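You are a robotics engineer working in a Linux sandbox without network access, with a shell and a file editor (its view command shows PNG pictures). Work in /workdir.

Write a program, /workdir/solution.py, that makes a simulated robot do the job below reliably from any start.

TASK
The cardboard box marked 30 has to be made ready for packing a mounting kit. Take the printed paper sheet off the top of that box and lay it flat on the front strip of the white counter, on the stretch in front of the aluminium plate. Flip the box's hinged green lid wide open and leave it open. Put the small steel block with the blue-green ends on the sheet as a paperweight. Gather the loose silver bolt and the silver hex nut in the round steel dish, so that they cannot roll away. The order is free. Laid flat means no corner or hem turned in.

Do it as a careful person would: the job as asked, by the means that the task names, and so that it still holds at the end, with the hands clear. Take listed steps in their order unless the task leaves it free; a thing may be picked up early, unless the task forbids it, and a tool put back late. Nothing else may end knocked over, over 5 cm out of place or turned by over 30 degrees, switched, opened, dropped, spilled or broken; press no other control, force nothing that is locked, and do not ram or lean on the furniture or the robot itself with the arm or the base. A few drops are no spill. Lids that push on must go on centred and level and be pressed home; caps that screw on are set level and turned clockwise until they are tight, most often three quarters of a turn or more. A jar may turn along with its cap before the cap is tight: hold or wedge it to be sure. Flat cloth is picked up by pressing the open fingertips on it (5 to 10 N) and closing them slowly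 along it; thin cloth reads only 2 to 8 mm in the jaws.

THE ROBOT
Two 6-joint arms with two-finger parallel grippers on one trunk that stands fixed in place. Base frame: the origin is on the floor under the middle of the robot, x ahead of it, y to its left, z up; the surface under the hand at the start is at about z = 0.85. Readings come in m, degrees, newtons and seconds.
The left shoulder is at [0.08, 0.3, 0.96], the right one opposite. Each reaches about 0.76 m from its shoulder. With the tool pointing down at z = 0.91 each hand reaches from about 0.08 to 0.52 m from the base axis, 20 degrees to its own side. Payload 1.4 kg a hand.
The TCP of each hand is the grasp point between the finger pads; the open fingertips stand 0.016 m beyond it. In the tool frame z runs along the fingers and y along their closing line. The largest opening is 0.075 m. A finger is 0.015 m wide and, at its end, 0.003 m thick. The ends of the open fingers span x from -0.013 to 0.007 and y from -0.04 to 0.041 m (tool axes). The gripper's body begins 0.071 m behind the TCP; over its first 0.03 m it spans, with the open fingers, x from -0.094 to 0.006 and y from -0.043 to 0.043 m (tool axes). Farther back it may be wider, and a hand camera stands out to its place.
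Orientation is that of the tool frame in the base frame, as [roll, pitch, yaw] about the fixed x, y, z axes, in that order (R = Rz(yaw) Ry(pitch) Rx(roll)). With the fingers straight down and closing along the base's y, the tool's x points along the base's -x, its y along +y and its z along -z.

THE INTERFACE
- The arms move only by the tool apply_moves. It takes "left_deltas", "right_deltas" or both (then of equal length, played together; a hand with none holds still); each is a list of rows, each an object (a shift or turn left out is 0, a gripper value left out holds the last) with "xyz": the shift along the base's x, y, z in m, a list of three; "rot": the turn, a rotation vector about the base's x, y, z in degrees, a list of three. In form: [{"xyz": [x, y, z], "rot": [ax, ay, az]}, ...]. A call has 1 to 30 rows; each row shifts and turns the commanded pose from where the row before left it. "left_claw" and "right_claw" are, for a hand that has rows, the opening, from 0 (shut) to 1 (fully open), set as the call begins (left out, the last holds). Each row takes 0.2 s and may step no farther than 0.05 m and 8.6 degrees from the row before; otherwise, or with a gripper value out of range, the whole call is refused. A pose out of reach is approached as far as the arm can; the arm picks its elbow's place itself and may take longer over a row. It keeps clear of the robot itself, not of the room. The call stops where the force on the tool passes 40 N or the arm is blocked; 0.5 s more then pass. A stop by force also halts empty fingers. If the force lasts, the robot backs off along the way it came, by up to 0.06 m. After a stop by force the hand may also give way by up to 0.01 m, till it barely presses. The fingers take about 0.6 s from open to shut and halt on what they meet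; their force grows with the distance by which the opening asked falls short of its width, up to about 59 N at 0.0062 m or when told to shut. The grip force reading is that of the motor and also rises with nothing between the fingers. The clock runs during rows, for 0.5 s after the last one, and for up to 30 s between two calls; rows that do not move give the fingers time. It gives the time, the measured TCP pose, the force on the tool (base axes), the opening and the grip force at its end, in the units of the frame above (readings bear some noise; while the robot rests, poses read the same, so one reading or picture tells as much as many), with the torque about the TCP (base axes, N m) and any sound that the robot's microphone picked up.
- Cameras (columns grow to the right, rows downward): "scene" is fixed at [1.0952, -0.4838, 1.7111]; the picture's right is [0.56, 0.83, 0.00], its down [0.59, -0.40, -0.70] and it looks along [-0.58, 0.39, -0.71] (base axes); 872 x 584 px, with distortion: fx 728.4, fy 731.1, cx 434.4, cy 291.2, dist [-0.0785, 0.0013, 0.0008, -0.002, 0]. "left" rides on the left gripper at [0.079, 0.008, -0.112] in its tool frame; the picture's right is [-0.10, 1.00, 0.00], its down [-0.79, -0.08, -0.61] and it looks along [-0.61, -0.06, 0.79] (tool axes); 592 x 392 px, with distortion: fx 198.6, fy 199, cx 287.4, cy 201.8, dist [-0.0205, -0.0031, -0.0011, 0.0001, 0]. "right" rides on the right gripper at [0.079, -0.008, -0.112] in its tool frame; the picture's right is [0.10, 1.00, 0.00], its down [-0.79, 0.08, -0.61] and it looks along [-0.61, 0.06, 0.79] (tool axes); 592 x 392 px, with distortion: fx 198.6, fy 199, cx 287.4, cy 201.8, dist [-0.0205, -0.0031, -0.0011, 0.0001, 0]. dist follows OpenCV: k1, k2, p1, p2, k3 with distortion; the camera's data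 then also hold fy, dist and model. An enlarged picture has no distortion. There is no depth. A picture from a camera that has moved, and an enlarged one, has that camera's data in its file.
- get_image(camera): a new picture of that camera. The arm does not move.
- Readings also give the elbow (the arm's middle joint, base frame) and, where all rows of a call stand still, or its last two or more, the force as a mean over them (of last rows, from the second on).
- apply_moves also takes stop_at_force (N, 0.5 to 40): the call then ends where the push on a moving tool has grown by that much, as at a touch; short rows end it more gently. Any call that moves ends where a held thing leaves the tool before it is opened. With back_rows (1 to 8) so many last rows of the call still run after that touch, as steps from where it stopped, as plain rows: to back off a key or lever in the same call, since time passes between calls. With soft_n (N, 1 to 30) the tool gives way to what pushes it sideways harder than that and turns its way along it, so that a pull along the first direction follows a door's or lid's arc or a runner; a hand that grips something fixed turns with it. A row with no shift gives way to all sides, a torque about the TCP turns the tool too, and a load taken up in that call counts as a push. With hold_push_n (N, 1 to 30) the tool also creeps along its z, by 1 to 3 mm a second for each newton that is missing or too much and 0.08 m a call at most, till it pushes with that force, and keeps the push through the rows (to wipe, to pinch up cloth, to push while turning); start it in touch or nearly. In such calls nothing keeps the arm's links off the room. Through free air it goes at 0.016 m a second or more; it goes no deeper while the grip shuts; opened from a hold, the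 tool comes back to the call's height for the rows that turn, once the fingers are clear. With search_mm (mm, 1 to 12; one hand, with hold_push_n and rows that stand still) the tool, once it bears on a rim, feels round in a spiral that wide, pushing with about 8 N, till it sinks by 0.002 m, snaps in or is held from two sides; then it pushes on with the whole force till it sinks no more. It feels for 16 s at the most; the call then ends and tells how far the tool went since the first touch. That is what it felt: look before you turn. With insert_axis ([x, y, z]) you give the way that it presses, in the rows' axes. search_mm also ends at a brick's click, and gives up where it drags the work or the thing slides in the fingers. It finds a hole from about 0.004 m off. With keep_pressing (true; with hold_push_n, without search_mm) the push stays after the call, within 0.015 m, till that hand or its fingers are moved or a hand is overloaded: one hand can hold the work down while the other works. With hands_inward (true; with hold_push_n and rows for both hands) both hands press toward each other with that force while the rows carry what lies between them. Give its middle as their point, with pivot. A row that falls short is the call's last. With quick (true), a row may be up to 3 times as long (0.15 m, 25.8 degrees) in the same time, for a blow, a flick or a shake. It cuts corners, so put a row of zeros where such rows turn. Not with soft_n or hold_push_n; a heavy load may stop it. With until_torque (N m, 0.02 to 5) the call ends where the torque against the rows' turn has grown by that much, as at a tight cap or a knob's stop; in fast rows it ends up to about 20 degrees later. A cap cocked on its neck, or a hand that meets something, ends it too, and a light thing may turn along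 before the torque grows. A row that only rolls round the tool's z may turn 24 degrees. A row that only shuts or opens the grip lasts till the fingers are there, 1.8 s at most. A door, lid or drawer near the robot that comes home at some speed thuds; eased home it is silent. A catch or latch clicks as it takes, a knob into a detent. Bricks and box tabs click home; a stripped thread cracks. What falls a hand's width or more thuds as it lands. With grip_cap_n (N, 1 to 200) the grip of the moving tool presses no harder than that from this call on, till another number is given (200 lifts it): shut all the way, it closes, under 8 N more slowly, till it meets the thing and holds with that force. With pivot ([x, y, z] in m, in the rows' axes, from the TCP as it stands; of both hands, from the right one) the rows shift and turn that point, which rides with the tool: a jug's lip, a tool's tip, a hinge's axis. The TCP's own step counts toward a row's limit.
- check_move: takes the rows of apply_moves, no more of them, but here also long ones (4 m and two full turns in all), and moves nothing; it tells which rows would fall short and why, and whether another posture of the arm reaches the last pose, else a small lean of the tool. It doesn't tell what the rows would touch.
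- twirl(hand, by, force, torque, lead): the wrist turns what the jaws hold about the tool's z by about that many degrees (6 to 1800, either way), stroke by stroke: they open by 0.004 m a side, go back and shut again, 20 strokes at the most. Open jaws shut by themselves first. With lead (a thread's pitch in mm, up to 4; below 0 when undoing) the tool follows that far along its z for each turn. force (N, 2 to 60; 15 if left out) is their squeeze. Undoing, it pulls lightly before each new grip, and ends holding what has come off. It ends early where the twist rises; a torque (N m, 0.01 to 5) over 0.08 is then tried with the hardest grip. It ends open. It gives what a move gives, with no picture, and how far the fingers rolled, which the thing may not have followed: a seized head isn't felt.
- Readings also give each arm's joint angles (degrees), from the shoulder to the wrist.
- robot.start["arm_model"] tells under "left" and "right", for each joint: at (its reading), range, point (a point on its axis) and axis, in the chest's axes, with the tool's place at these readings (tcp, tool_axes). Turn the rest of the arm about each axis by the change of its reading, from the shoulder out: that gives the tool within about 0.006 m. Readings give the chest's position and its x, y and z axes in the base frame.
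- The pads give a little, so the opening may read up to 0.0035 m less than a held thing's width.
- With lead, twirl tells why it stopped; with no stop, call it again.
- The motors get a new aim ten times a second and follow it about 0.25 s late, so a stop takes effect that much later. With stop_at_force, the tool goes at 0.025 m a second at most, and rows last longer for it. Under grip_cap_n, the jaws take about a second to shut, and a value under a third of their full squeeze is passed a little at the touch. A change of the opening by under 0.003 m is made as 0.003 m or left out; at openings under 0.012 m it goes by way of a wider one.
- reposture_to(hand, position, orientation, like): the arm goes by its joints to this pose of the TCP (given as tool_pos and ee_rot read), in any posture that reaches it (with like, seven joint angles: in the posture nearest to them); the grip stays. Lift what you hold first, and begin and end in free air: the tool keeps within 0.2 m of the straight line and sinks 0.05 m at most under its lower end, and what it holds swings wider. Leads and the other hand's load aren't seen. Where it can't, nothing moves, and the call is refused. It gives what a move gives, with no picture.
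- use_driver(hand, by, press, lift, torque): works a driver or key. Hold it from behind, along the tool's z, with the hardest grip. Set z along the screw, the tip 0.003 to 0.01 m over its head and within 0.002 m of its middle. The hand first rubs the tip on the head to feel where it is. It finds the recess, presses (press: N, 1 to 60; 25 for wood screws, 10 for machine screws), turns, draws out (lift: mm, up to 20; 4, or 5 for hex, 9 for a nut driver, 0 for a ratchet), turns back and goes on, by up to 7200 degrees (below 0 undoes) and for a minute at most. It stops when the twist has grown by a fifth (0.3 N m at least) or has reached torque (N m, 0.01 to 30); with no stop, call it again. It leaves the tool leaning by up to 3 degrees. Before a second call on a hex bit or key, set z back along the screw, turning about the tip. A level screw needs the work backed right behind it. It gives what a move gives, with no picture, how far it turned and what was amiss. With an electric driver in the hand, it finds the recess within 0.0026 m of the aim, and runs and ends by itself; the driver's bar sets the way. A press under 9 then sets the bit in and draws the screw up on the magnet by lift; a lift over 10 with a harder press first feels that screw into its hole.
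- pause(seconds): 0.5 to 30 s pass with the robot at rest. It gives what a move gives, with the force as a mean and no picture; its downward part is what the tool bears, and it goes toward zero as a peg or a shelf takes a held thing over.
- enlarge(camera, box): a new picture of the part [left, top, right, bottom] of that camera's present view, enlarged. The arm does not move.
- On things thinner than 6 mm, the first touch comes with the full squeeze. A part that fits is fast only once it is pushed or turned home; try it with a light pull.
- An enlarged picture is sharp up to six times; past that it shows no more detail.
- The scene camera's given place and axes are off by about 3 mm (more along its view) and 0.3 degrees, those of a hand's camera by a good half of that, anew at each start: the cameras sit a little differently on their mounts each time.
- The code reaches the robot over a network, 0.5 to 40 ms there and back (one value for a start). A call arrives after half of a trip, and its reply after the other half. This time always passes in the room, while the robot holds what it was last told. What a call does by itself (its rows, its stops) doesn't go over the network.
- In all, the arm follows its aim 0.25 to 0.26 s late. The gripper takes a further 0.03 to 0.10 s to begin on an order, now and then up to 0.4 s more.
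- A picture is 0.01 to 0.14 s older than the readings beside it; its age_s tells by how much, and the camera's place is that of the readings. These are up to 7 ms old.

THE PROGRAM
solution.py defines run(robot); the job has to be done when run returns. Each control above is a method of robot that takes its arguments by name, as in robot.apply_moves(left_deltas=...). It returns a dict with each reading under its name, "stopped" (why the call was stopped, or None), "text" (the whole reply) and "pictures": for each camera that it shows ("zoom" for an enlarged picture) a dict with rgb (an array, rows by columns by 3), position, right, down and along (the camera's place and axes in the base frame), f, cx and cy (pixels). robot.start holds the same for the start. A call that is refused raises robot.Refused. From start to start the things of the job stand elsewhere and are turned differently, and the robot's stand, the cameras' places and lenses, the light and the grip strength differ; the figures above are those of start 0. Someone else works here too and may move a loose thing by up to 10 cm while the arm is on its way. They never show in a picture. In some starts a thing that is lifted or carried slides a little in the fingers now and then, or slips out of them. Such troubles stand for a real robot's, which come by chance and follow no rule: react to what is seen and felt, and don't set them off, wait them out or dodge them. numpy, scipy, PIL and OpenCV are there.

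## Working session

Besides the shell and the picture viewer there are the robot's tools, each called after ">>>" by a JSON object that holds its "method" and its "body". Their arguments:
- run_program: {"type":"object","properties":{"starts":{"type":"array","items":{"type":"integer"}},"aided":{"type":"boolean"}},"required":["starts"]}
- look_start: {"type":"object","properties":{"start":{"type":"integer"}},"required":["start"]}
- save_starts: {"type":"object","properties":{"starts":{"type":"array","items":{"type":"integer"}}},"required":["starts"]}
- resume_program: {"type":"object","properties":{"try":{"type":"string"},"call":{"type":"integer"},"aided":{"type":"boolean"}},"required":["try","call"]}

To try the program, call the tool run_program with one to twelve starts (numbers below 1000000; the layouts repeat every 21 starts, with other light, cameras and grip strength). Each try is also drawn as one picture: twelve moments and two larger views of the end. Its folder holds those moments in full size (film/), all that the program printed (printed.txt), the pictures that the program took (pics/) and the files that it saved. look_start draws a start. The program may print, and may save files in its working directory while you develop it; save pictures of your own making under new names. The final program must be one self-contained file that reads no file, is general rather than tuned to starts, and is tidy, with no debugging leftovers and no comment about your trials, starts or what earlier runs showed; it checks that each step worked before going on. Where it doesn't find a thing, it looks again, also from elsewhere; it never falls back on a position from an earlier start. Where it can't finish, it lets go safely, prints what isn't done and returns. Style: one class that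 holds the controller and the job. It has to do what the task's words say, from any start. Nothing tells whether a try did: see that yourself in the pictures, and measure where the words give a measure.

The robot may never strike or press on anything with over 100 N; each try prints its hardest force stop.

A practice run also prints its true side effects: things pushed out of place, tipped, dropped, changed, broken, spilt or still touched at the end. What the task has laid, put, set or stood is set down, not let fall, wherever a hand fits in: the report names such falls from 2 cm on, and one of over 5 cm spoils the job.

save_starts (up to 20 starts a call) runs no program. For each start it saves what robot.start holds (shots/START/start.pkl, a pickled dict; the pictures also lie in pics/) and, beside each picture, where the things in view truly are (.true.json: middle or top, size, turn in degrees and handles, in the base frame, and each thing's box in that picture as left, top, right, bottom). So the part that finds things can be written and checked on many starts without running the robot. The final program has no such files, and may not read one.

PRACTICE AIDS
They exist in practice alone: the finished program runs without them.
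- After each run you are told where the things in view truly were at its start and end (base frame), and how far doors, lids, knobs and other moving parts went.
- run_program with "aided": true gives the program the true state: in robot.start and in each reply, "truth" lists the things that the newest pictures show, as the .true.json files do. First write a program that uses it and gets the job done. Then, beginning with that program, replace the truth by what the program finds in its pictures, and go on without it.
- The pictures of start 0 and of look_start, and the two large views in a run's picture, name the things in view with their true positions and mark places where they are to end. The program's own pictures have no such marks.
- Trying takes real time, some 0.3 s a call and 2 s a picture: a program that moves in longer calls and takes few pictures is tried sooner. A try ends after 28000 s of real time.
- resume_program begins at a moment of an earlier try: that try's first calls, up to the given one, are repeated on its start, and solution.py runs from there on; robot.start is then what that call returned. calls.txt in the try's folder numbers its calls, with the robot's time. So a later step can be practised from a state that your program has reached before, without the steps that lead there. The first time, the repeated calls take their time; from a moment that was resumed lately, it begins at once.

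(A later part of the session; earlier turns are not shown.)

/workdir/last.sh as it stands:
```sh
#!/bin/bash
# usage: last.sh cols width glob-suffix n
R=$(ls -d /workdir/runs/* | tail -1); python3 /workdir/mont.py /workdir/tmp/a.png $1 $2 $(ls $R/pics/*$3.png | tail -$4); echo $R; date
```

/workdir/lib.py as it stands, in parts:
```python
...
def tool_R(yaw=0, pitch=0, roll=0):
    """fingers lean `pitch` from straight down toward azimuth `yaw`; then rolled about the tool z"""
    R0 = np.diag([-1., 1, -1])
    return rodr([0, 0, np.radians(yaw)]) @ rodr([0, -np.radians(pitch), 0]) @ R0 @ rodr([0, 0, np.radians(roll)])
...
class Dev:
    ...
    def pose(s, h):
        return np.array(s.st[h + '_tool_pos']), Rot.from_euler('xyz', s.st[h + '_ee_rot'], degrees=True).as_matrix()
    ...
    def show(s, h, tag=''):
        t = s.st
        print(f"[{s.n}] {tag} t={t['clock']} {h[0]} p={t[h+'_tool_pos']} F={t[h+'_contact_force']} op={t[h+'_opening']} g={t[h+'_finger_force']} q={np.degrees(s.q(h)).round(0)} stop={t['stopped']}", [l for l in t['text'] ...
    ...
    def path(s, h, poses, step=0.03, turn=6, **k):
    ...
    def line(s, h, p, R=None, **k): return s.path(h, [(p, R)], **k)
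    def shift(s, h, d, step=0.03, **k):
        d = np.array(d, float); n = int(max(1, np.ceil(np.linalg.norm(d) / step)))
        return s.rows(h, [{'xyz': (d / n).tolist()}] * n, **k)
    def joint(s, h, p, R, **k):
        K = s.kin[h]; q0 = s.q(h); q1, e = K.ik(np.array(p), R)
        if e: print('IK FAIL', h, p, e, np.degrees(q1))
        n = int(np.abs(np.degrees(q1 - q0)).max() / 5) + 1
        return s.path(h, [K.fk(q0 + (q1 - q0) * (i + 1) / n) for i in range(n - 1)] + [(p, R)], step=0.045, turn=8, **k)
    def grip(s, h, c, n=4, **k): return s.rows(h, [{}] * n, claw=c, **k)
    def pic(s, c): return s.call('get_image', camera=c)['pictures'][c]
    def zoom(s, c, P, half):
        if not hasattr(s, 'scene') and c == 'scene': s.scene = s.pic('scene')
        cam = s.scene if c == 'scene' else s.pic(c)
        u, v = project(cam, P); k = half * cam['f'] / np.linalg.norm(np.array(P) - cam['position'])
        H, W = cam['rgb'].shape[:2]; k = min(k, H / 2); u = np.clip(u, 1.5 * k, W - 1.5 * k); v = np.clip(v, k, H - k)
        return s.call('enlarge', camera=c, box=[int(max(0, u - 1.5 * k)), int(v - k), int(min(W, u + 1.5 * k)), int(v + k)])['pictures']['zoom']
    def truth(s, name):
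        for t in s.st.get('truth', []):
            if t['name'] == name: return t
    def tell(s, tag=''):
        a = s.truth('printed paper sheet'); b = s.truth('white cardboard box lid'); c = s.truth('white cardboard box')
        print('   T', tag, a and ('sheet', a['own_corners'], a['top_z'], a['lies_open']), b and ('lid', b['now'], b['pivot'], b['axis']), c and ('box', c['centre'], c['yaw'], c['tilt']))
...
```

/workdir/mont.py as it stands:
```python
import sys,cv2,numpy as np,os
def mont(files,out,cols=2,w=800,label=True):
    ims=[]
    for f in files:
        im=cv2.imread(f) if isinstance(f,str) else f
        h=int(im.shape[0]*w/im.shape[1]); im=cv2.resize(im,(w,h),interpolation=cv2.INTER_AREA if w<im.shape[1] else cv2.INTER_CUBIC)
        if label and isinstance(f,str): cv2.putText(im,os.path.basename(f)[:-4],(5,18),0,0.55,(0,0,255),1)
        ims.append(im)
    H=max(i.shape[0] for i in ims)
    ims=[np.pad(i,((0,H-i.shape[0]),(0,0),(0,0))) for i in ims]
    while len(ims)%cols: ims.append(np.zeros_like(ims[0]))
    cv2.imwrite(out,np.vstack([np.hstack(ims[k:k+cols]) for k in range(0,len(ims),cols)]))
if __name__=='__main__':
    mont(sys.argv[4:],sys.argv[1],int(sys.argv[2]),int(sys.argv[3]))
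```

>>> {"method": "resume_program", "body": {"try": "007_start0", "call": 19, "aided": true}}

```text
start 0: the program ran to its end; ended at 39 s after 30 calls; force stops 0; side effects: none; picture: runs/008_start0/film.png
truly, at the start (base frame, m): printed paper sheet middle [0.645, 0.045, 0.918], its own corners [[0.591, 0.128, 0.918], [0.592, -0.037, 0.92], [0.699, -0.037, 0.918], [0.698, 0.128, 0.919]], 100% lying open; counter front strip top [0.405, 0.07, 0.85], turned -90.0 degrees; white cardboard box lid middle [0.641, 0.045, 0.916], turned to -0.0 degrees (shut 0.0, open 165.0); small sample block middle [0.428, 0.288, 0.859], turned -81.0 degrees; bolt middle [0.521, -0.231, 0.859], turned 53.0 degrees; parts dish top [0.351, -0.146, 0.864], turned -12.0 degrees; nut middle [0.509, 0.024, 0.854], turned 159.0 degrees; steel parts dish middle [0.351, -0.146, 0.871], turned -12.0 degrees; dark laptop ctrl key middle [0.668, 0.31, 0.868], slid to -0.0 (shut 0.0, open 0.002); dark laptop alt key middle [0.668, 0.327, 0.868], slid to -0.0 (shut 0.0, open 0.002); dark laptop left key middle [0.669, 0.292, 0.868], slid to -0.0 (shut 0.0, open 0.002); dark laptop up key middle [0.67, 0.274, 0.868], slid to -0.0 (shut 0.0, open 0.002); dark laptop down key middle [0.67, 0.256, 0.868], slid to -0.0 (shut 0.0, open 0.002); dark laptop right key middle [0.671, 0.238, 0.868], slid to -0.0 (shut 0.0, open 0.002); dark laptop space key middle [0.665, 0.388, 0.868], slid to -0.0 (shut 0.0, open 0.002); dark laptop slash key middle [0.687, 0.306, 0.868], slid to -0.0 (shut 0.0, open 0.002)
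truly, at the end (base frame, m): printed paper sheet middle [0.558, 0.054, 0.884], its own corners [[0.516, 0.136, 0.85], [0.518, -0.029, 0.85], [0.594, -0.028, 0.924], [0.593, 0.137, 0.923]], 74% lying open; counter front strip top [0.405, 0.07, 0.85], turned -90.0 degrees; white cardboard box lid middle [0.641, 0.045, 0.916], turned to -0.0 degrees (shut 0.0, open 165.0); small sample block middle [0.428, 0.288, 0.859], turned -81.0 degrees; bolt middle [0.521, -0.231, 0.859], turned 53.0 degrees; parts dish top [0.351, -0.146, 0.864], turned -12.0 degrees; nut middle [0.509, 0.024, 0.854], turned 158.0 degrees; steel parts dish middle [0.351, -0.146, 0.871], turned -12.0 degrees; grey laptop network plug middle [0.595, -0.527, 0.862], turned 1.0 degrees; white cardboard box middle [0.646, 0.045, 0.886], turned -90.0 degrees; grey laptop ctrl key middle [0.622, -0.562, 0.873], slid to -0.0 (shut 0.0, open 0.002); grey laptop fn key middle [0.622, -0.582, 0.873], slid to -0.0 (shut 0.0, open 0.002); grey laptop shift key middle [0.64, -0.571, 0.873], slid to -0.0 (shut 0.0, open 0.002); grey laptop menu key middle [0.623, -0.6, 0.873], slid to -0.0 (shut 0.0, open 0.002); suction tool middle [0.67, -0.192, 1.026], turned 87.0 degrees; demo flyer middle [0.385, -0.73, 0.85], its own corners [[0.3, -0.827, 0.85], [0.448, -0.842, 0.85], [0.47, -0.633, 0.85], [0.322, -0.618, 0.85]], 100% lying open
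truly, parts that move: white cardboard box lid turns from 0 (shut) to 165 (open) degrees: -0 at the start, -0 to -0 on the way, -0 at the end; dark laptop ctrl key slides from 0 (shut) to 2 (open) mm: -0 at the start, -0 to -0 on the way, -0 at the end; dark laptop alt key slides from 0 (shut) to 2 (open) mm: -0 at the start, -0 to -0 on the way, -0 at the end; dark laptop left key slides from 0 (shut) to 2 (open) mm: -0 at the start, -0 to -0 on the way, -0 at the end; dark laptop up key slides from 0 (shut) to 2 (open) mm: -0 at the start, -0 to -0 on the way, -0 at the end; dark laptop down key slides from 0 (shut) to 2 (open) mm: -0 at the start, -0 to -0 on the way, -0 at the end; dark laptop right key slides from 0 (shut) to 2 (open) mm: -0 at the start, -0 to -0 on the way, -0 at the end; dark laptop space key slides from 0 (shut) to 2 (open) mm: -0 at the start, -0 to -0 on the way, -0 at the end
37, 0.923]], 0.924, 0.74) ('lid', -0.0, [0.701, 0.046, 0.918], [0.0, 1.0, 0.0]) ('box', [0.646, 0.045, 0.886], -90.0, 0)
[15]  t=30.8 l p=[0.4491, 0.0442, 0.9283] F=[3.6, -3.0, -2.5] op=0.0 g=45.7 q=[ 43.  21. 143. -56. 132. 101.] stop=None 
   T  ('sheet', [[0.516, 0.136, 0.85], [0.518, -0.029, 0.85], [0.594, -0.028, 0.924], [0.593, 0.137, 0.923]], 0.924, 0.74) ('lid', -0.0, [0.701, 0.046, 0.918], [0.0, 1.0, 0.0]) ('box', [0.646, 0.045, 0.886], -90.0, 0)
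[18]  t=32.7 l p=[0.4027, 0.0487, 0.9216] F=[2.6, -1.8, -4.2] op=0.0 g=45.1 q=[ 47.   6. 141. -17. 130. 117.] stop=None 
   T  ('sheet', [[0.516, 0.136, 0.85], [0.518, -0.029, 0.85], [0.594, -0.028, 0.924], [0.593, 0.137, 0.923]], 0.924, 0.74) ('lid', -0.0, [0.701, 0.046, 0.918], [0.0, 1.0, 0.0]) ('box', [0.646, 0.045, 0.886], -90.0, 0)
[20]  t=33.9 l p=[0.4003, 0.0476, 0.9193] F=[2.9, -1.3, 0.3] op=0.0 g=45.6 q=[ 47.   6. 142. -17. 129. 118.] stop=None 
   T  ('sheet', [[0.516, 0.136, 0.85], [0.518, -0.029, 0.85], [0.594, -0.028, 0.924], [0.593, 0.137, 0.923]], 0.924, 0.74) ('lid', -0.0, [0.701, 0.046, 0.918], [0.0, 1.0, 0.0]) ('box', [0.646, 0.045, 0.886], -90.0, 0)
[23]  t=35.2 l p=[0.4031, 0.047, 0.9254] F=[1.2, -2.3, -2.7] op=0.0219 g=0.0 q=[ 46.   5. 140. -15. 128. 117.] stop=None 
   T  ('sheet', [[0.516, 0.136, 0.85], [0.518, -0.029, 0.85], [0.594, -0.028, 0.924], [0.593, 0.137, 0.923]], 0.924, 0.74) ('lid', -0.0, [0.701, 0.046, 0.918], [0.0, 1.0, 0.0]) ('box', [0.646, 0.045, 0.886], -90.0, 0)
[25]  t=36.1 l p=[0.4029, 0.0488, 0.9246] F=[0.5, -1.3, -3.0] op=0.0219 g=0.1 q=[ 45.   4. 138. -10. 126. 117.] stop=None 
   T  ('sheet', [[0.516, 0.136, 0.85], [0.518, -0.029, 0.85], [0.594, -0.028, 0.924], [0.593, 0.137, 0.923]], 0.924, 0.74) ('lid', -0.0, [0.701, 0.046, 0.918], [0.0, 1.0, 0.0]) ('box', [0.646, 0.045, 0.886], -90.0, 0)
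[27]  t=37.3 l p=[0.3969, 0.0486, 0.9297] F=[2.4, -1.9, -0.6] op=0.0219 g=0.2 q=[ 46.   2. 140. -10. 126. 118.] stop=None 
   T  ('sheet', [[0.516, 0.136, 0.85], [0.518, -0.029, 0.85], [0.594, -0.028, 0.924], [0.593, 0.137, 0.923]], 0.924, 0.74) ('lid', -0.0, [0.701, 0.046, 0.918], [0.0, 1.0, 0.0]) ('box', [0.646, 0.045, 0.886], -90.0, 0)
[29]  t=38.6 l p=[0.3946, 0.0493, 1.0035] F=[-1.4, 2.2, -3.6] op=0.0219 g=0.1 q=[ 46.  -7. 128.  11. 126. 117.] stop=None 
   T  ('sheet', [[0.516, 0.136, 0.85], [0.518, -0.029, 0.85], [0.594, -0.028, 0.924], [0.593, 0.137, 0.923]], 0.924, 0.74) ('lid', -0.0, [0.701, 0.046, 0.918], [0.0, 1.0, 0.0]) ('box', [0.646, 0.045, 0.886], -90.0, 0)
```

```bash
cd /workdir; ./last.sh 4 400 zoom 11; head -8 $(ls -d runs/* | tail -1)/printed.txt | cut -c1-150
```

```text
/workdir/runs/008_start0
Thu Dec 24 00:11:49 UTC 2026
[2]  t=21.6 l p=[0.5427, 0.0471, 0.9045] F=[0.3, 1.2, -4.6] op=0.0699 g=0.1 q=[ 30.  28. 105.   4. 112. 111.] stop=None 
   T  ('sheet', [[0.52, 0.137, 0.85], [0.517, -0.028, 0.85], [0.594, -0.03, 0.923], [0.595, 0.135, 0.926]], 0.926, 0.75) ('lid', -0.0, [0.701, 0.046, 
[6]  t=24.1 l p=[0.5298, 0.0455, 0.9214] F=[0.3, -1.1, 3.2] op=0.0339 g=0.0 q=[ 34.  32. 128. -56. 124.  98.] stop=None 
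[7]  t=25.6 l p=[0.5669, 0.0444, 0.9184] F=[-0.5, -1.1, -1.6] op=0.0339 g=0.1 q=[ 32.  37. 119. -53. 121.  97.] stop=None 
   T  ('sheet', [[0.522, 0.137, 0.85], [0.518, -0.028, 0.85], [0.592, -0.03, 0.922], [0.593, 0.135, 0.925]], 0.925, 0.71) ('lid', -0.0, [0.701, 0.046,
[10]  t=27.4 l p=[0.5669, 0.0444, 0.9175] F=[-3.0, 1.1, 1.4] op=0.0 g=45.0 q=[ 32.  37. 119. -53. 121.  97.] stop=None 
   T  ('sheet', [[0.516, 0.136, 0.85], [0.518, -0.029, 0.85], [0.594, -0.028, 0.924], [0.593, 0.137, 0.923]], 0.924, 0.74) ('lid', -0.0, [0.701, 0.046
[13]  t=28.7 l p=[0.5663, 0.0449, 0.9247] F=[-1.4, 0.1, -5.1] op=0.0 g=46.1 q=[ 32.  35. 119. -49. 121.  97.] stop=None 
```

View /workdir/tmp/a.png

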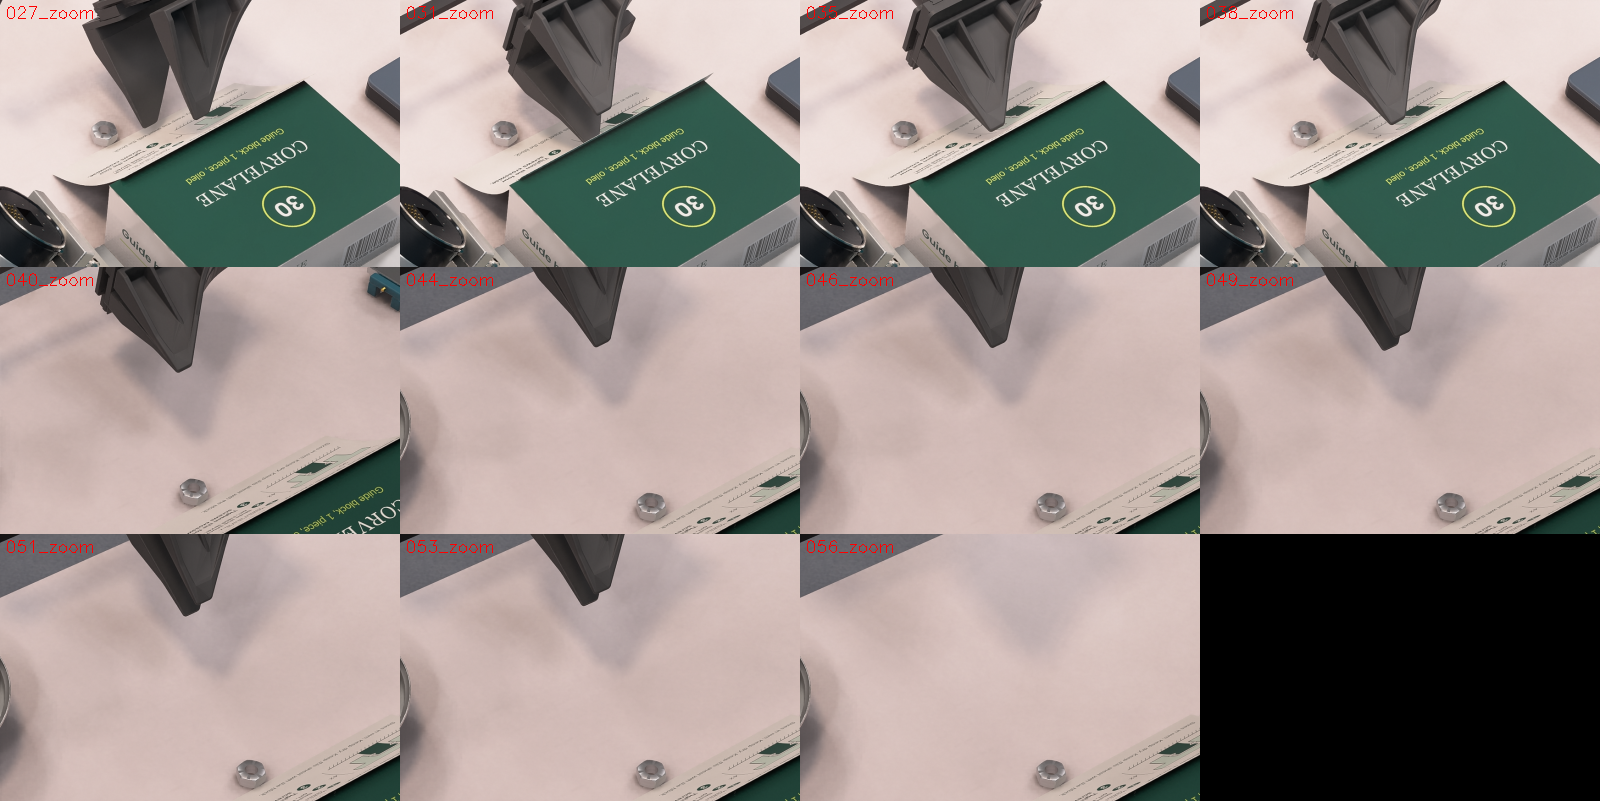

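```bash
cd /workdir
cat >> lib.py <<'EOF'
def _settle(s, h, P, R, tol=0.0015, n=5, **k):
    for i in range(n):
        s.line(h, P, R, **k)
        if np.linalg.norm(s.pose(h)[0] - P) < tol: break
Dev.settle = _settle
def _tell(s, tag=''):
    a = s.truth('printed paper sheet'); b = s.truth('white cardboard box lid'); c = s.truth('white cardboard box')
    print('   T', tag, a and (np.round(np.array(a['own_corners'])*1000).astype(int).tolist(), a['top_z'], a['lies_open']), b and ('lid', b['now'], b['pivot'][:2], b['axis'][0]))
Dev.tell = _tell
EOF
cat > solution.py <<'EOF'
import sys; sys.path.insert(0,'/workdir')
from lib import *
def run(robot):
    d=Dev(robot); h='left'
    Z=lambda P=[0.58,0.045,0.91]: (d.zoom('scene',P,0.09), d.tell())
    d.shift('left',[0,0,.1]); d.shift('right',[0,-.1,.1])
    R=tool_R(0,45,90)
    up=R[:,1]*np.sign(R[2,1]); op=0.075
    off=0.016*R[:,2]+op/2*up
    P=np.array([0.626,0.045,0.928])-off
    d.joint(h,P+[-0.04,0,0.06],R,claw=1); d.line(h,P+[0,0,0.01],R)
    for k in range(2):
        d.settle(h,P,R); d.show(h)
        d.shift(h,[-0.002,0,-0.024],step=0.003); d.show(h)
        d.shift(h,[-0.02,0,0],step=0.003); d.show(h); Z()
        d.shift(h,[0.002,0,0.035],step=0.006); d.show(h); Z()
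    R=tool_R(0,78,90)
    d.line(h,[0.53,0.045,0.915],R); d.settle(h,[0.53,0.045,0.921],R,claw=0.45); d.show(h)
    x=d.truth('printed paper sheet')['centre'][0]-0.0535
    d.settle(h,[x+0.004,0.045,0.919],R,step=0.01); d.show(h); Z(); d.pic('left')
    d.grip(h,0,n=5); d.show(h); Z(); d.pic('left')
    d.shift(h,[0,0,0.02],step=0.006); d.show(h); Z()
    d.shift(h,[-0.12,0,0],step=0.015); d.show(h); Z([0.48,0.045,0.91]); d.pic('left')
    R=tool_R(0,55,90)
    d.line(h,[0.39,0.045,0.92],R,step=0.01,turn=3); d.show(h); Z([0.42,0.045,0.87])
    d.line(h,[0.36,0.045,0.875],R,step=0.005); d.show(h); Z([0.42,0.045,0.87]); d.pic('left')
    up=R[:,1]*np.sign(R[2,1])
    d.shift(h,up*0.012,step=0.004,claw=0.3); d.show(h); Z([0.42,0.045,0.87])
    p,_=d.pose(h)
    d.line(h,p+[-0.01,0,0.0],tool_R(0,30,90),turn=3); d.show(h); Z([0.42,0.045,0.87])
    d.shift(h,[-0.03,0,0],step=0.006); d.show(h); Z([0.42,0.045,0.87])
    d.shift(h,[-0.0,0,0.08],step=0.02); d.show(h); Z([0.42,0.045,0.87])
EOF
```

```text
(no output)
```

>>> {"method": "run_program", "body": {"starts": [0], "aided": true}}

```text
start 0: the program ran to its end; ended at 53 s after 56 calls; force stops 0; side effects: none; picture: runs/009_start0/film.png
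truly, at the start (base frame, m): printed paper sheet middle [0.645, 0.045, 0.918], its own corners [[0.591, 0.128, 0.918], [0.592, -0.037, 0.92], [0.699, -0.037, 0.918], [0.698, 0.128, 0.919]], 100% lying open; counter front strip top [0.405, 0.07, 0.85], turned -90.0 degrees; white cardboard box lid middle [0.641, 0.045, 0.916], turned to -0.0 degrees (shut 0.0, open 165.0); small sample block middle [0.428, 0.288, 0.859], turned -81.0 degrees; bolt middle [0.521, -0.231, 0.859], turned 53.0 degrees; parts dish top [0.351, -0.146, 0.864], turned -12.0 degrees; nut middle [0.509, 0.024, 0.854], turned 159.0 degrees; steel parts dish middle [0.351, -0.146, 0.871], turned -12.0 degrees; dark laptop ctrl key middle [0.668, 0.31, 0.868], slid to -0.0 (shut 0.0, open 0.002); dark laptop alt key middle [0.668, 0.327, 0.868], slid to -0.0 (shut 0.0, open 0.002); dark laptop left key middle [0.669, 0.292, 0.868], slid to -0.0 (shut 0.0, open 0.002); dark laptop up key middle [0.67, 0.274, 0.868], slid to -0.0 (shut 0.0, open 0.002); dark laptop down key middle [0.67, 0.256, 0.868], slid to -0.0 (shut 0.0, open 0.002); dark laptop right key middle [0.671, 0.238, 0.868], slid to -0.0 (shut 0.0, open 0.002); dark laptop space key middle [0.665, 0.388, 0.868], slid to -0.0 (shut 0.0, open 0.002); dark laptop slash key middle [0.687, 0.306, 0.868], slid to -0.0 (shut 0.0, open 0.002)
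truly, at the end (base frame, m): printed paper sheet middle [0.412, 0.057, 0.851], its own corners [[0.358, 0.139, 0.851], [0.359, -0.025, 0.85], [0.465, -0.025, 0.85], [0.465, 0.14, 0.851]], 100% lying open; counter front strip top [0.405, 0.07, 0.85], turned -90.0 degrees; white cardboard box lid middle [0.653, 0.046, 0.916], turned to -0.0 degrees (shut 0.0, open 165.0); small sample block middle [0.428, 0.288, 0.859], turned -81.0 degrees; bolt middle [0.521, -0.231, 0.859], turned 53.0 degrees; parts dish top [0.351, -0.146, 0.864], turned -12.0 degrees; nut middle [0.509, 0.024, 0.854], turned 159.0 degrees; steel parts dish middle [0.351, -0.146, 0.871], turned -12.0 degrees; grey laptop network plug middle [0.595, -0.527, 0.862], turned 1.0 degrees; grey laptop ctrl key middle [0.622, -0.562, 0.873], slid to -0.0 (shut 0.0, open 0.002); grey laptop fn key middle [0.622, -0.582, 0.873], slid to -0.0 (shut 0.0, open 0.002); grey laptop shift key middle [0.64, -0.571, 0.873], slid to -0.0 (shut 0.0, open 0.002); grey laptop menu key middle [0.623, -0.6, 0.873], slid to -0.0 (shut 0.0, open 0.002); white cardboard box middle [0.657, 0.046, 0.886], turned -90.0 degrees; suction tool middle [0.67, -0.192, 1.026], turned 87.0 degrees; demo flyer middle [0.385, -0.73, 0.85], its own corners [[0.3, -0.827, 0.85], [0.448, -0.842, 0.85], [0.47, -0.633, 0.85], [0.322, -0.618, 0.85]], 100% lying open
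truly, parts that move: white cardboard box lid turns from 0 (shut) to 165 (open) degrees: -0 at the start, -0 to -0 on the way, -0 at the end; dark laptop ctrl key slides from 0 (shut) to 2 (open) mm: -0 at the start, -0 to -0 on the way, -0 at the end; dark laptop alt key slides from 0 (shut) to 2 (open) mm: -0 at the start, -0 to -0 on the way, -0 at the end; dark laptop left key slides from 0 (shut) to 2 (open) mm: -0 at the start, -0 to -0 on the way, -0 at the end; dark laptop up key slides from 0 (shut) to 2 (open) mm: -0 at the start, -0 to -0 on the way, -0 at the end; dark laptop down key slides from 0 (shut) to 2 (open) mm: -0 at the start, -0 to -0 on the way, -0 at the end; dark laptop right key slides from 0 (shut) to 2 (open) mm: -0 at the start, -0 to -0 on the way, -0 at the end; dark laptop space key slides from 0 (shut) to 2 (open) mm: -0 at the start, -0 to -0 on the way, -0 at the end
45. 133. -79.] stop=None 
[33]  t=35.9 l p=[0.5852, 0.0428, 0.9217] F=[-4.0, -1.7, 4.6] op=0.0336 g=0.0 q=[ 40.  46.  99. -41. 128. -80.] stop=None 
   T  ([[581, 137, 918], [590, -28, 920], [697, -22, 918], [687, 143, 919]], 0.92, 1.0) ('lid', -0.0, [0.707, 0.046], 0.0)
[36]  t=37.7 l p=[0.5876, 0.0448, 0.9233] F=[-1.9, -0.7, 3.8] op=0.0012 g=59.2 q=[ 39.  46.  99. -40. 128. -80.] stop=None 
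   T  ([[588, 139, 920], [590, -26, 918], [697, -24, 918], [695, 140, 919]], 0.923, 1.0) ('lid', -0.0, [0.712, 0.046], 0.0)
[39]  t=39.0 l p=[0.5873, 0.0457, 0.9243] F=[1.9, -3.5, -0.9] op=0.0012 g=59.5 q=[ 39.  45.  99. -38. 128. -80.] stop=None 
   T  ([[588, 140, 922], [590, -25, 918], [696, -25, 918], [695, 140, 919]], 0.922, 1.0) ('lid', -0.0, [0.713, 0.046], 0.0)
[41]  t=41.1 l p=[0.4688, 0.0542, 0.9108] F=[2.8, -3.2, -1.8] op=0.0012 g=59.0 q=[ 49.  32. 124. -42. 137. -74.] stop=None 
   T  ([[465, 149, 897], [474, -14, 905], [574, -12, 873], [561, 150, 850]], 0.91, 0.93) ('lid', -0.0, [0.713, 0.046], 0.0)
[44]  t=43.4 l p=[0.3895, 0.0483, 0.9195] F=[0.5, 1.2, -4.5] op=0.0012 g=58.6 q=[ 57.  18. 120.   5. 135. -48.] stop=None 
   T  ([[385, 145, 913], [392, -19, 910], [480, -16, 851], [472, 149, 850]], 0.917, 0.85) ('lid', -0.0, [0.713, 0.046], 0.0)
[46]  t=46.1 l p=[0.3604, 0.0408, 0.8848] F=[-0.3, -0.5, 1.8] op=0.0012 g=59.3 q=[ 61.  20. 125.  -1. 136. -44.] stop=None 
   T  ([[361, 138, 878], [363, -26, 878], [465, -25, 850], [462, 140, 850]], 0.882, 1.0) ('lid', -0.0, [0.713, 0.046], 0.0)
[49]  t=47.5 l p=[0.3637, 0.0448, 0.8852] F=[-1.0, -0.3, -2.8] op=0.0222 g=0.0 q=[ 61.  20. 125.  -1. 136. -44.] stop=None 
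   T  ([[359, 140, 866], [360, -24, 871], [464, -25, 850], [464, 140, 851]], 0.872, 1.0) ('lid', -0.0, [0.713, 0.046], 0.0)
[51]  t=49.8 l p=[0.3546, 0.0429, 0.8927] F=[-2.1, 3.0, -1.1] op=0.0222 g=0.1 q=[ 55.  20. 107.  34. 114. -39.] stop=None 
   T  ([[358, 139, 851], [359, -25, 850], [465, -25, 850], [465, 140, 851]], 0.853, 1.0) ('lid', -0.0, [0.713, 0.046], 0.0)
[53]  t=51.3 l p=[0.3272, 0.0408, 0.8881] F=[1.7, -1.2, 0.2] op=0.0222 g=0.1 q=[ 58.  18. 110.  34. 114. -36.] stop=None 
   T  ([[358, 139, 851], [359, -25, 850], [465, -25, 850], [465, 140, 851]], 0.853, 1.0) ('lid', -0.0, [0.713, 0.046], 0.0)
[55]  t=52.6 l p=[0.3249, 0.0424, 0.9634] F=[1.2, -0.2, -1.6] op=0.0222 g=0.2 q=[ 59.  14.  98.  52. 114. -35.] stop=None 
   T  ([[358, 139, 851], [359, -25, 850], [465, -25, 850], [465, 140, 851]], 0.853, 1.0) ('lid', -0.0, [0.713, 0.046], 0.0)
```

```bash
cd /workdir; ./last.sh 4 400 zoom 12; head -18 $(ls -d runs/* | tail -1)/printed.txt | cut -c1-150
```

```text
/workdir/runs/009_start0
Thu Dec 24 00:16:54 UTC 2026
[6]  t=9.7 l p=[0.5888, 0.0453, 0.9121] F=[2.7, -3.4, 2.4] op=0.075 g=0.0 q=[ 36.  47.  68.  25. 114. -63.] stop=None 
[7]  t=12.1 l p=[0.5947, 0.0437, 0.9035] F=[0.3, -1.6, 3.3] op=0.075 g=0.1 q=[ 36.  48.  71.  19. 115. -63.] stop=None 
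[8]  t=14.0 l p=[0.5824, 0.0437, 0.9024] F=[6.7, -5.3, 2.8] op=0.075 g=0.4 q=[ 37.  45.  77.  15. 117. -63.] stop=None 
   T  ([[583, 127, 919], [598, -38, 920], [705, -28, 918], [689, 137, 919]], 0.92, 1.0) ('lid', -0.0, [0.701, 0.046], 0.0)
[11]  t=15.7 l p=[0.5704, 0.0506, 0.9073] F=[2.2, -1.0, -2.3] op=0.075 g=0.0 q=[ 37.  44.  75.  24. 116. -63.] stop=None 
   T  ([[580, 131, 918], [589, -33, 920], [696, -28, 918], [687, 137, 919]], 0.92, 1.0) ('lid', -0.0, [0.701, 0.046], 0.0)
[17]  t=19.5 l p=[0.589, 0.0453, 0.9091] F=[2.2, -2.0, -1.0] op=0.075 g=0.0 q=[ 36.  48.  68.  25. 114. -63.] stop=None 
[18]  t=21.8 l p=[0.5925, 0.0444, 0.904] F=[2.5, -1.8, 2.2] op=0.075 g=0.0 q=[ 36.  48.  71.  20. 115. -63.] stop=None 
[19]  t=23.7 l p=[0.5778, 0.0449, 0.9035] F=[4.7, -3.0, 2.8] op=0.075 g=0.3 q=[ 37.  45.  77.  16. 117. -62.] stop=None 
   T  ([[575, 132, 918], [593, -32, 920], [699, -21, 918], [682, 143, 919]], 0.92, 1.0) ('lid', -0.0, [0.701, 0.046], 0.0)
[21]  t=25.5 l p=[0.5684, 0.0506, 0.9123] F=[0.6, 0.3, -3.1] op=0.075 g=0.0 q=[ 37.  44.  74.  25. 116. -62.] stop=None 
   T  ([[575, 137, 918], [584, -28, 920], [691, -22, 918], [681, 143, 919]], 0.92, 1.0) ('lid', -0.0, [0.701, 0.046], 0.0)
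[28]  t=31.4 l p=[0.5292, 0.046, 0.9191] F=[-1.0, 2.0, -0.1] op=0.0336 g=0.0 q=[ 44.  40. 112. -45. 133. -79.] stop=None 
[33]  t=35.9 l p=[0.5852, 0.0428, 0.9217] F=[-4.0, -1.7, 4.6] op=0.0336 g=0.0 q=[ 40.  46.  99. -41. 128. -80.] stop=None 
   T  ([[581, 137, 918], [590, -28, 920], [697, -22, 918], [687, 143, 919]], 0.92, 1.0) ('lid', -0.0, [0.707, 0.046], 0.0)
[36]  t=37.7 l p=[0.5876, 0.0448, 0.9233] F=[-1.9, -0.7, 3.8] op=0.0012 g=59.2 q=[ 39.  46.  99. -40. 128. -80.] stop=None 
   T  ([[588, 139, 920], [590, -26, 918], [697, -24, 918], [695, 140, 919]], 0.923, 1.0) ('lid', -0.0, [0.712, 0.046], 0.0)
[39]  t=39.0 l p=[0.5873, 0.0457, 0.9243] F=[1.9, -3.5, -0.9] op=0.0012 g=59.5 q=[ 39.  45.  99. -38. 128. -80.] stop=None 
```

View /workdir/tmp/a.png

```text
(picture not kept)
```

```bash
cd /workdir
cat > solution.py <<'EOF'
import sys; sys.path.insert(0,'/workdir')
from lib import *
def run(robot):
    d=Dev(robot); h='left'
    Z=lambda P=[0.62,0.045,0.92]: (d.zoom('scene',P,0.08), print('   lid',d.truth('white cardboard box lid')['now'],d.truth('white cardboard box lid')['pivot']))
    R=tool_R(-15,80,90)
    d.joint(h,[0.53,0.06,0.98],R,claw=0)
    d.line(h,[0.56,0.05,0.915],R); d.settle(h,[0.575,0.048,0.908],R); d.show(h)
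    d.pic('left')
    for i in range(4):
        d.shift(h,[0.005,0,0],step=0.003); d.show(h)
    Z()
    for i in range(8):
        d.shift(h,[0.0005,0,0.006],step=0.002); d.show(h)
        Z()
    d.pic('left')
EOF
```

```text
(no output)
```

>>> {"method": "resume_program", "body": {"try": "009_start0", "call": 56, "aided": true}}

```text
start 0: the program ran to its end; ended at 74 s after 28 calls; force stops 0; side effects: box lid is still touched; picture: runs/010_start0/film.png
truly, at the start (base frame, m): printed paper sheet middle [0.645, 0.045, 0.918], its own corners [[0.591, 0.128, 0.918], [0.592, -0.037, 0.92], [0.699, -0.037, 0.918], [0.698, 0.128, 0.919]], 100% lying open; counter front strip top [0.405, 0.07, 0.85], turned -90.0 degrees; white cardboard box lid middle [0.641, 0.045, 0.916], turned to -0.0 degrees (shut 0.0, open 165.0); small sample block middle [0.428, 0.288, 0.859], turned -81.0 degrees; bolt middle [0.521, -0.231, 0.859], turned 53.0 degrees; parts dish top [0.351, -0.146, 0.864], turned -12.0 degrees; nut middle [0.509, 0.024, 0.854], turned 159.0 degrees; steel parts dish middle [0.351, -0.146, 0.871], turned -12.0 degrees; dark laptop ctrl key middle [0.668, 0.31, 0.868], slid to -0.0 (shut 0.0, open 0.002); dark laptop alt key middle [0.668, 0.327, 0.868], slid to -0.0 (shut 0.0, open 0.002); dark laptop left key middle [0.669, 0.292, 0.868], slid to -0.0 (shut 0.0, open 0.002); dark laptop up key middle [0.67, 0.274, 0.868], slid to -0.0 (shut 0.0, open 0.002); dark laptop down key middle [0.67, 0.256, 0.868], slid to -0.0 (shut 0.0, open 0.002); dark laptop right key middle [0.671, 0.238, 0.868], slid to -0.0 (shut 0.0, open 0.002); dark laptop space key middle [0.665, 0.388, 0.868], slid to -0.0 (shut 0.0, open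 0.002); dark laptop slash key middle [0.687, 0.306, 0.868], slid to -0.0 (shut 0.0, open 0.002)
truly, at the end (base frame, m): printed paper sheet middle [0.412, 0.057, 0.851], its own corners [[0.358, 0.139, 0.851], [0.359, -0.025, 0.85], [0.465, -0.025, 0.85], [0.465, 0.14, 0.851]], 100% lying open; counter front strip top [0.405, 0.07, 0.85], turned -90.0 degrees; white cardboard box lid middle [0.66, 0.045, 0.921], turned to 4.6 degrees (shut 0.0, open 165.0); small sample block middle [0.428, 0.288, 0.859], turned -81.0 degrees; bolt middle [0.521, -0.231, 0.859], turned 53.0 degrees; parts dish top [0.351, -0.146, 0.864], turned -12.0 degrees; nut middle [0.509, 0.024, 0.854], turned 159.0 degrees; large guide block middle [0.664, 0.044, 0.876], turned -87.0 degrees; white cardboard box middle [0.665, 0.045, 0.886], turned -89.0 degrees; dark laptop right key middle [0.671, 0.238, 0.868], slid to -0.0 (shut 0.0, open 0.002); dark laptop end key middle [0.69, 0.239, 0.868], slid to -0.0 (shut 0.0, open 0.002); dark laptop down key middle [0.67, 0.256, 0.868], slid to -0.0 (shut 0.0, open 0.002); dark laptop pgdn key middle [0.708, 0.239, 0.868], slid to -0.0 (shut 0.0, open 0.002); brass round connector middle [0.799, -0.045, 0.863], turned 1.0 degrees; dark laptop pgup key middle [0.727, 0.24, 0.868], slid to -0.0 (shut 0.0, open 0.002); dark laptop up key middle [0.67, 0.274, 0.868], slid to -0.0 (shut 0.0, open 0.002)
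truly, parts that move: white cardboard box lid turns from 0 (shut) to 165 (open) degrees: -0 at the start, -0 to 4.6 on the way, 4.6 at the end; dark laptop ctrl key slides from 0 (shut) to 2 (open) mm: -0 at the start, -0 to -0 on the way, -0 at the end; dark laptop alt key slides from 0 (shut) to 2 (open) mm: -0 at the start, -0 to -0 on the way, -0 at the end; dark laptop left key slides from 0 (shut) to 2 (open) mm: -0 at the start, -0 to -0 on the way, -0 at the end; dark laptop up key slides from 0 (shut) to 2 (open) mm: -0 at the start, -0 to -0 on the way, -0 at the end; dark laptop down key slides from 0 (shut) to 2 (open) mm: -0 at the start, -0 to -0 on the way, -0 at the end; dark laptop right key slides from 0 (shut) to 2 (open) mm: -0 at the start, -0 to -0 on the way, -0 at the end; dark laptop space key slides from 0 (shut) to 2 (open) mm: -0 at the start, -0 to -0 on the way, -0 at the end
[4]  t=59.7 l p=[0.5756, 0.0476, 0.9072] F=[-1.9, 0.5, -0.8] op=0.0 g=41.6 q=[ 36.  44. 113. -56. 111. -86.] stop=None 
[6]  t=60.6 l p=[0.5799, 0.0471, 0.9079] F=[-3.1, 2.1, 1.7] op=0.0 g=41.1 q=[ 36.  44. 112. -56. 111. -86.] stop=None 
[7]  t=61.6 l p=[0.5853, 0.0479, 0.9081] F=[-3.8, 2.3, 2.3] op=0.0 g=41.7 q=[ 35.  45. 110. -55. 110. -86.] stop=None 
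[8]  t=62.5 l p=[0.5886, 0.0463, 0.9079] F=[-6.5, 4.0, 2.6] op=0.0 g=42.0 q=[ 35.  46. 109. -54. 110. -86.] stop=None 
[9]  t=63.4 l p=[0.5924, 0.045, 0.9082] F=[-9.0, 3.1, 1.7] op=0.0 g=41.6 q=[ 35.  46. 108. -54. 110. -86.] stop=None 
   lid -0.0 [0.719, 0.046, 0.918]
[12]  t=64.7 l p=[0.5928, 0.045, 0.9087] F=[-5.6, 2.0, -0.4] op=0.0 g=41.7 q=[ 35.  46. 108. -54. 110. -86.] stop=None 
   lid -0.0 [0.719, 0.045, 0.918]
[14]  t=66.1 l p=[0.5932, 0.0452, 0.909] F=[-4.5, 0.3, -1.4] op=0.0 g=41.8 q=[ 35.  46. 108. -53. 110. -87.] stop=None 
   lid -0.0 [0.719, 0.045, 0.918]
[16]  t=67.4 l p=[0.5929, 0.0455, 0.9095] F=[-2.8, -0.3, -3.0] op=0.0 g=41.3 q=[ 35.  45. 108. -51. 110. -87.] stop=None 
   lid -0.0 [0.719, 0.045, 0.918]
[18]  t=68.7 l p=[0.5931, 0.0457, 0.9103] F=[-1.9, 0.3, -4.8] op=0.0 g=42.0 q=[ 35.  44. 108. -49. 109. -87.] stop=None 
   lid -0.0 [0.72, 0.045, 0.918]
[20]  t=70.0 l p=[0.593, 0.0459, 0.9127] F=[-1.7, -0.1, -3.6] op=0.0 g=41.6 q=[ 35.  44. 108. -48. 109. -87.] stop=None 
   lid -0.0 [0.72, 0.045, 0.918]
[22]  t=71.4 l p=[0.5937, 0.0464, 0.9163] F=[-2.8, -0.3, -4.2] op=0.0 g=41.3 q=[ 35.  43. 107. -46. 109. -87.] stop=None 
   lid -0.0 [0.72, 0.045, 0.918]
[24]  t=72.7 l p=[0.5937, 0.0466, 0.9215] F=[-1.9, 0.2, -3.2] op=0.0 g=41.4 q=[ 35.  42. 107. -45. 109. -87.] stop=None 
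   lid 0.6 [0.72, 0.045, 0.918]
[26]  t=74.0 l p=[0.5942, 0.0466, 0.9292] F=[-3.5, -0.4, -2.9] op=0.0 g=40.8 q=[ 35.  41. 107. -44. 109. -87.] stop=None 
   lid 4.6 [0.72, 0.045, 0.918]
```

```bash
cd /workdir; ./last.sh 4 400 zoom 8
```

```text
/workdir/runs/010_start0
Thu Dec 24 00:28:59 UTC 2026
```

View /workdir/tmp/a.png

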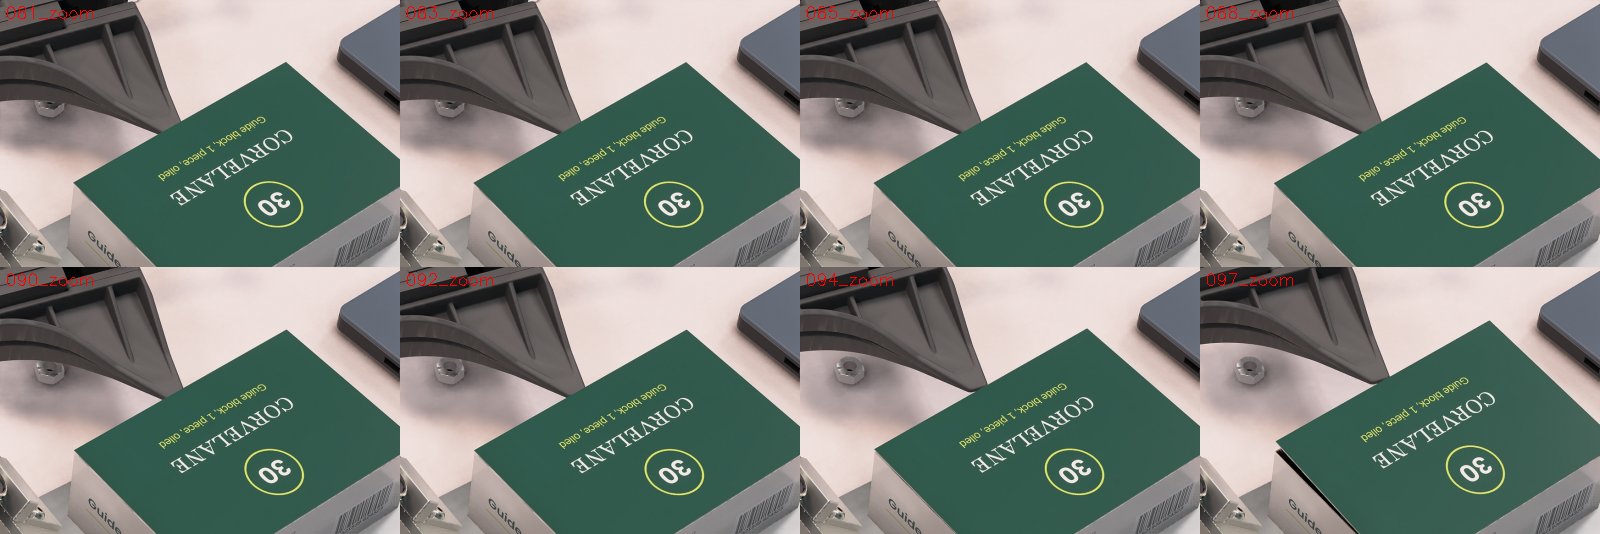

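```bash
cd /workdir
cat > solution.py <<'EOF'
import sys; sys.path.insert(0,'/workdir')
from lib import *
def run(robot):
    d=Dev(robot); h='left'
    Z=lambda P=[0.66,0.045,0.95]: (d.zoom('scene',P,0.11), print('   lid',d.truth('white cardboard box lid')['now'],d.truth('white cardboard box lid')['pivot']))
    d.pic('left')
    for a,r,pit in ((11,.108,82),(16,.106,85),(24,.102,88),(35,.097,90),(50,.095,90),(70,.09,90),(90,.085,90),(105,.08,90),(120,.07,90)):
        R=tool_R(-15,pit,90); a=np.radians(a)
        tip=np.array([0.72-r*np.cos(a),0.043,0.917+r*np.sin(a)])
        d.line(h,tip-0.016*R[:,2],R,step=0.005); d.show(h); Z()
        if a<0.7: d.pic('left')
    d.shift(h,[-0.1,0,0.03]); Z()
EOF
```

```text
(no output)
```

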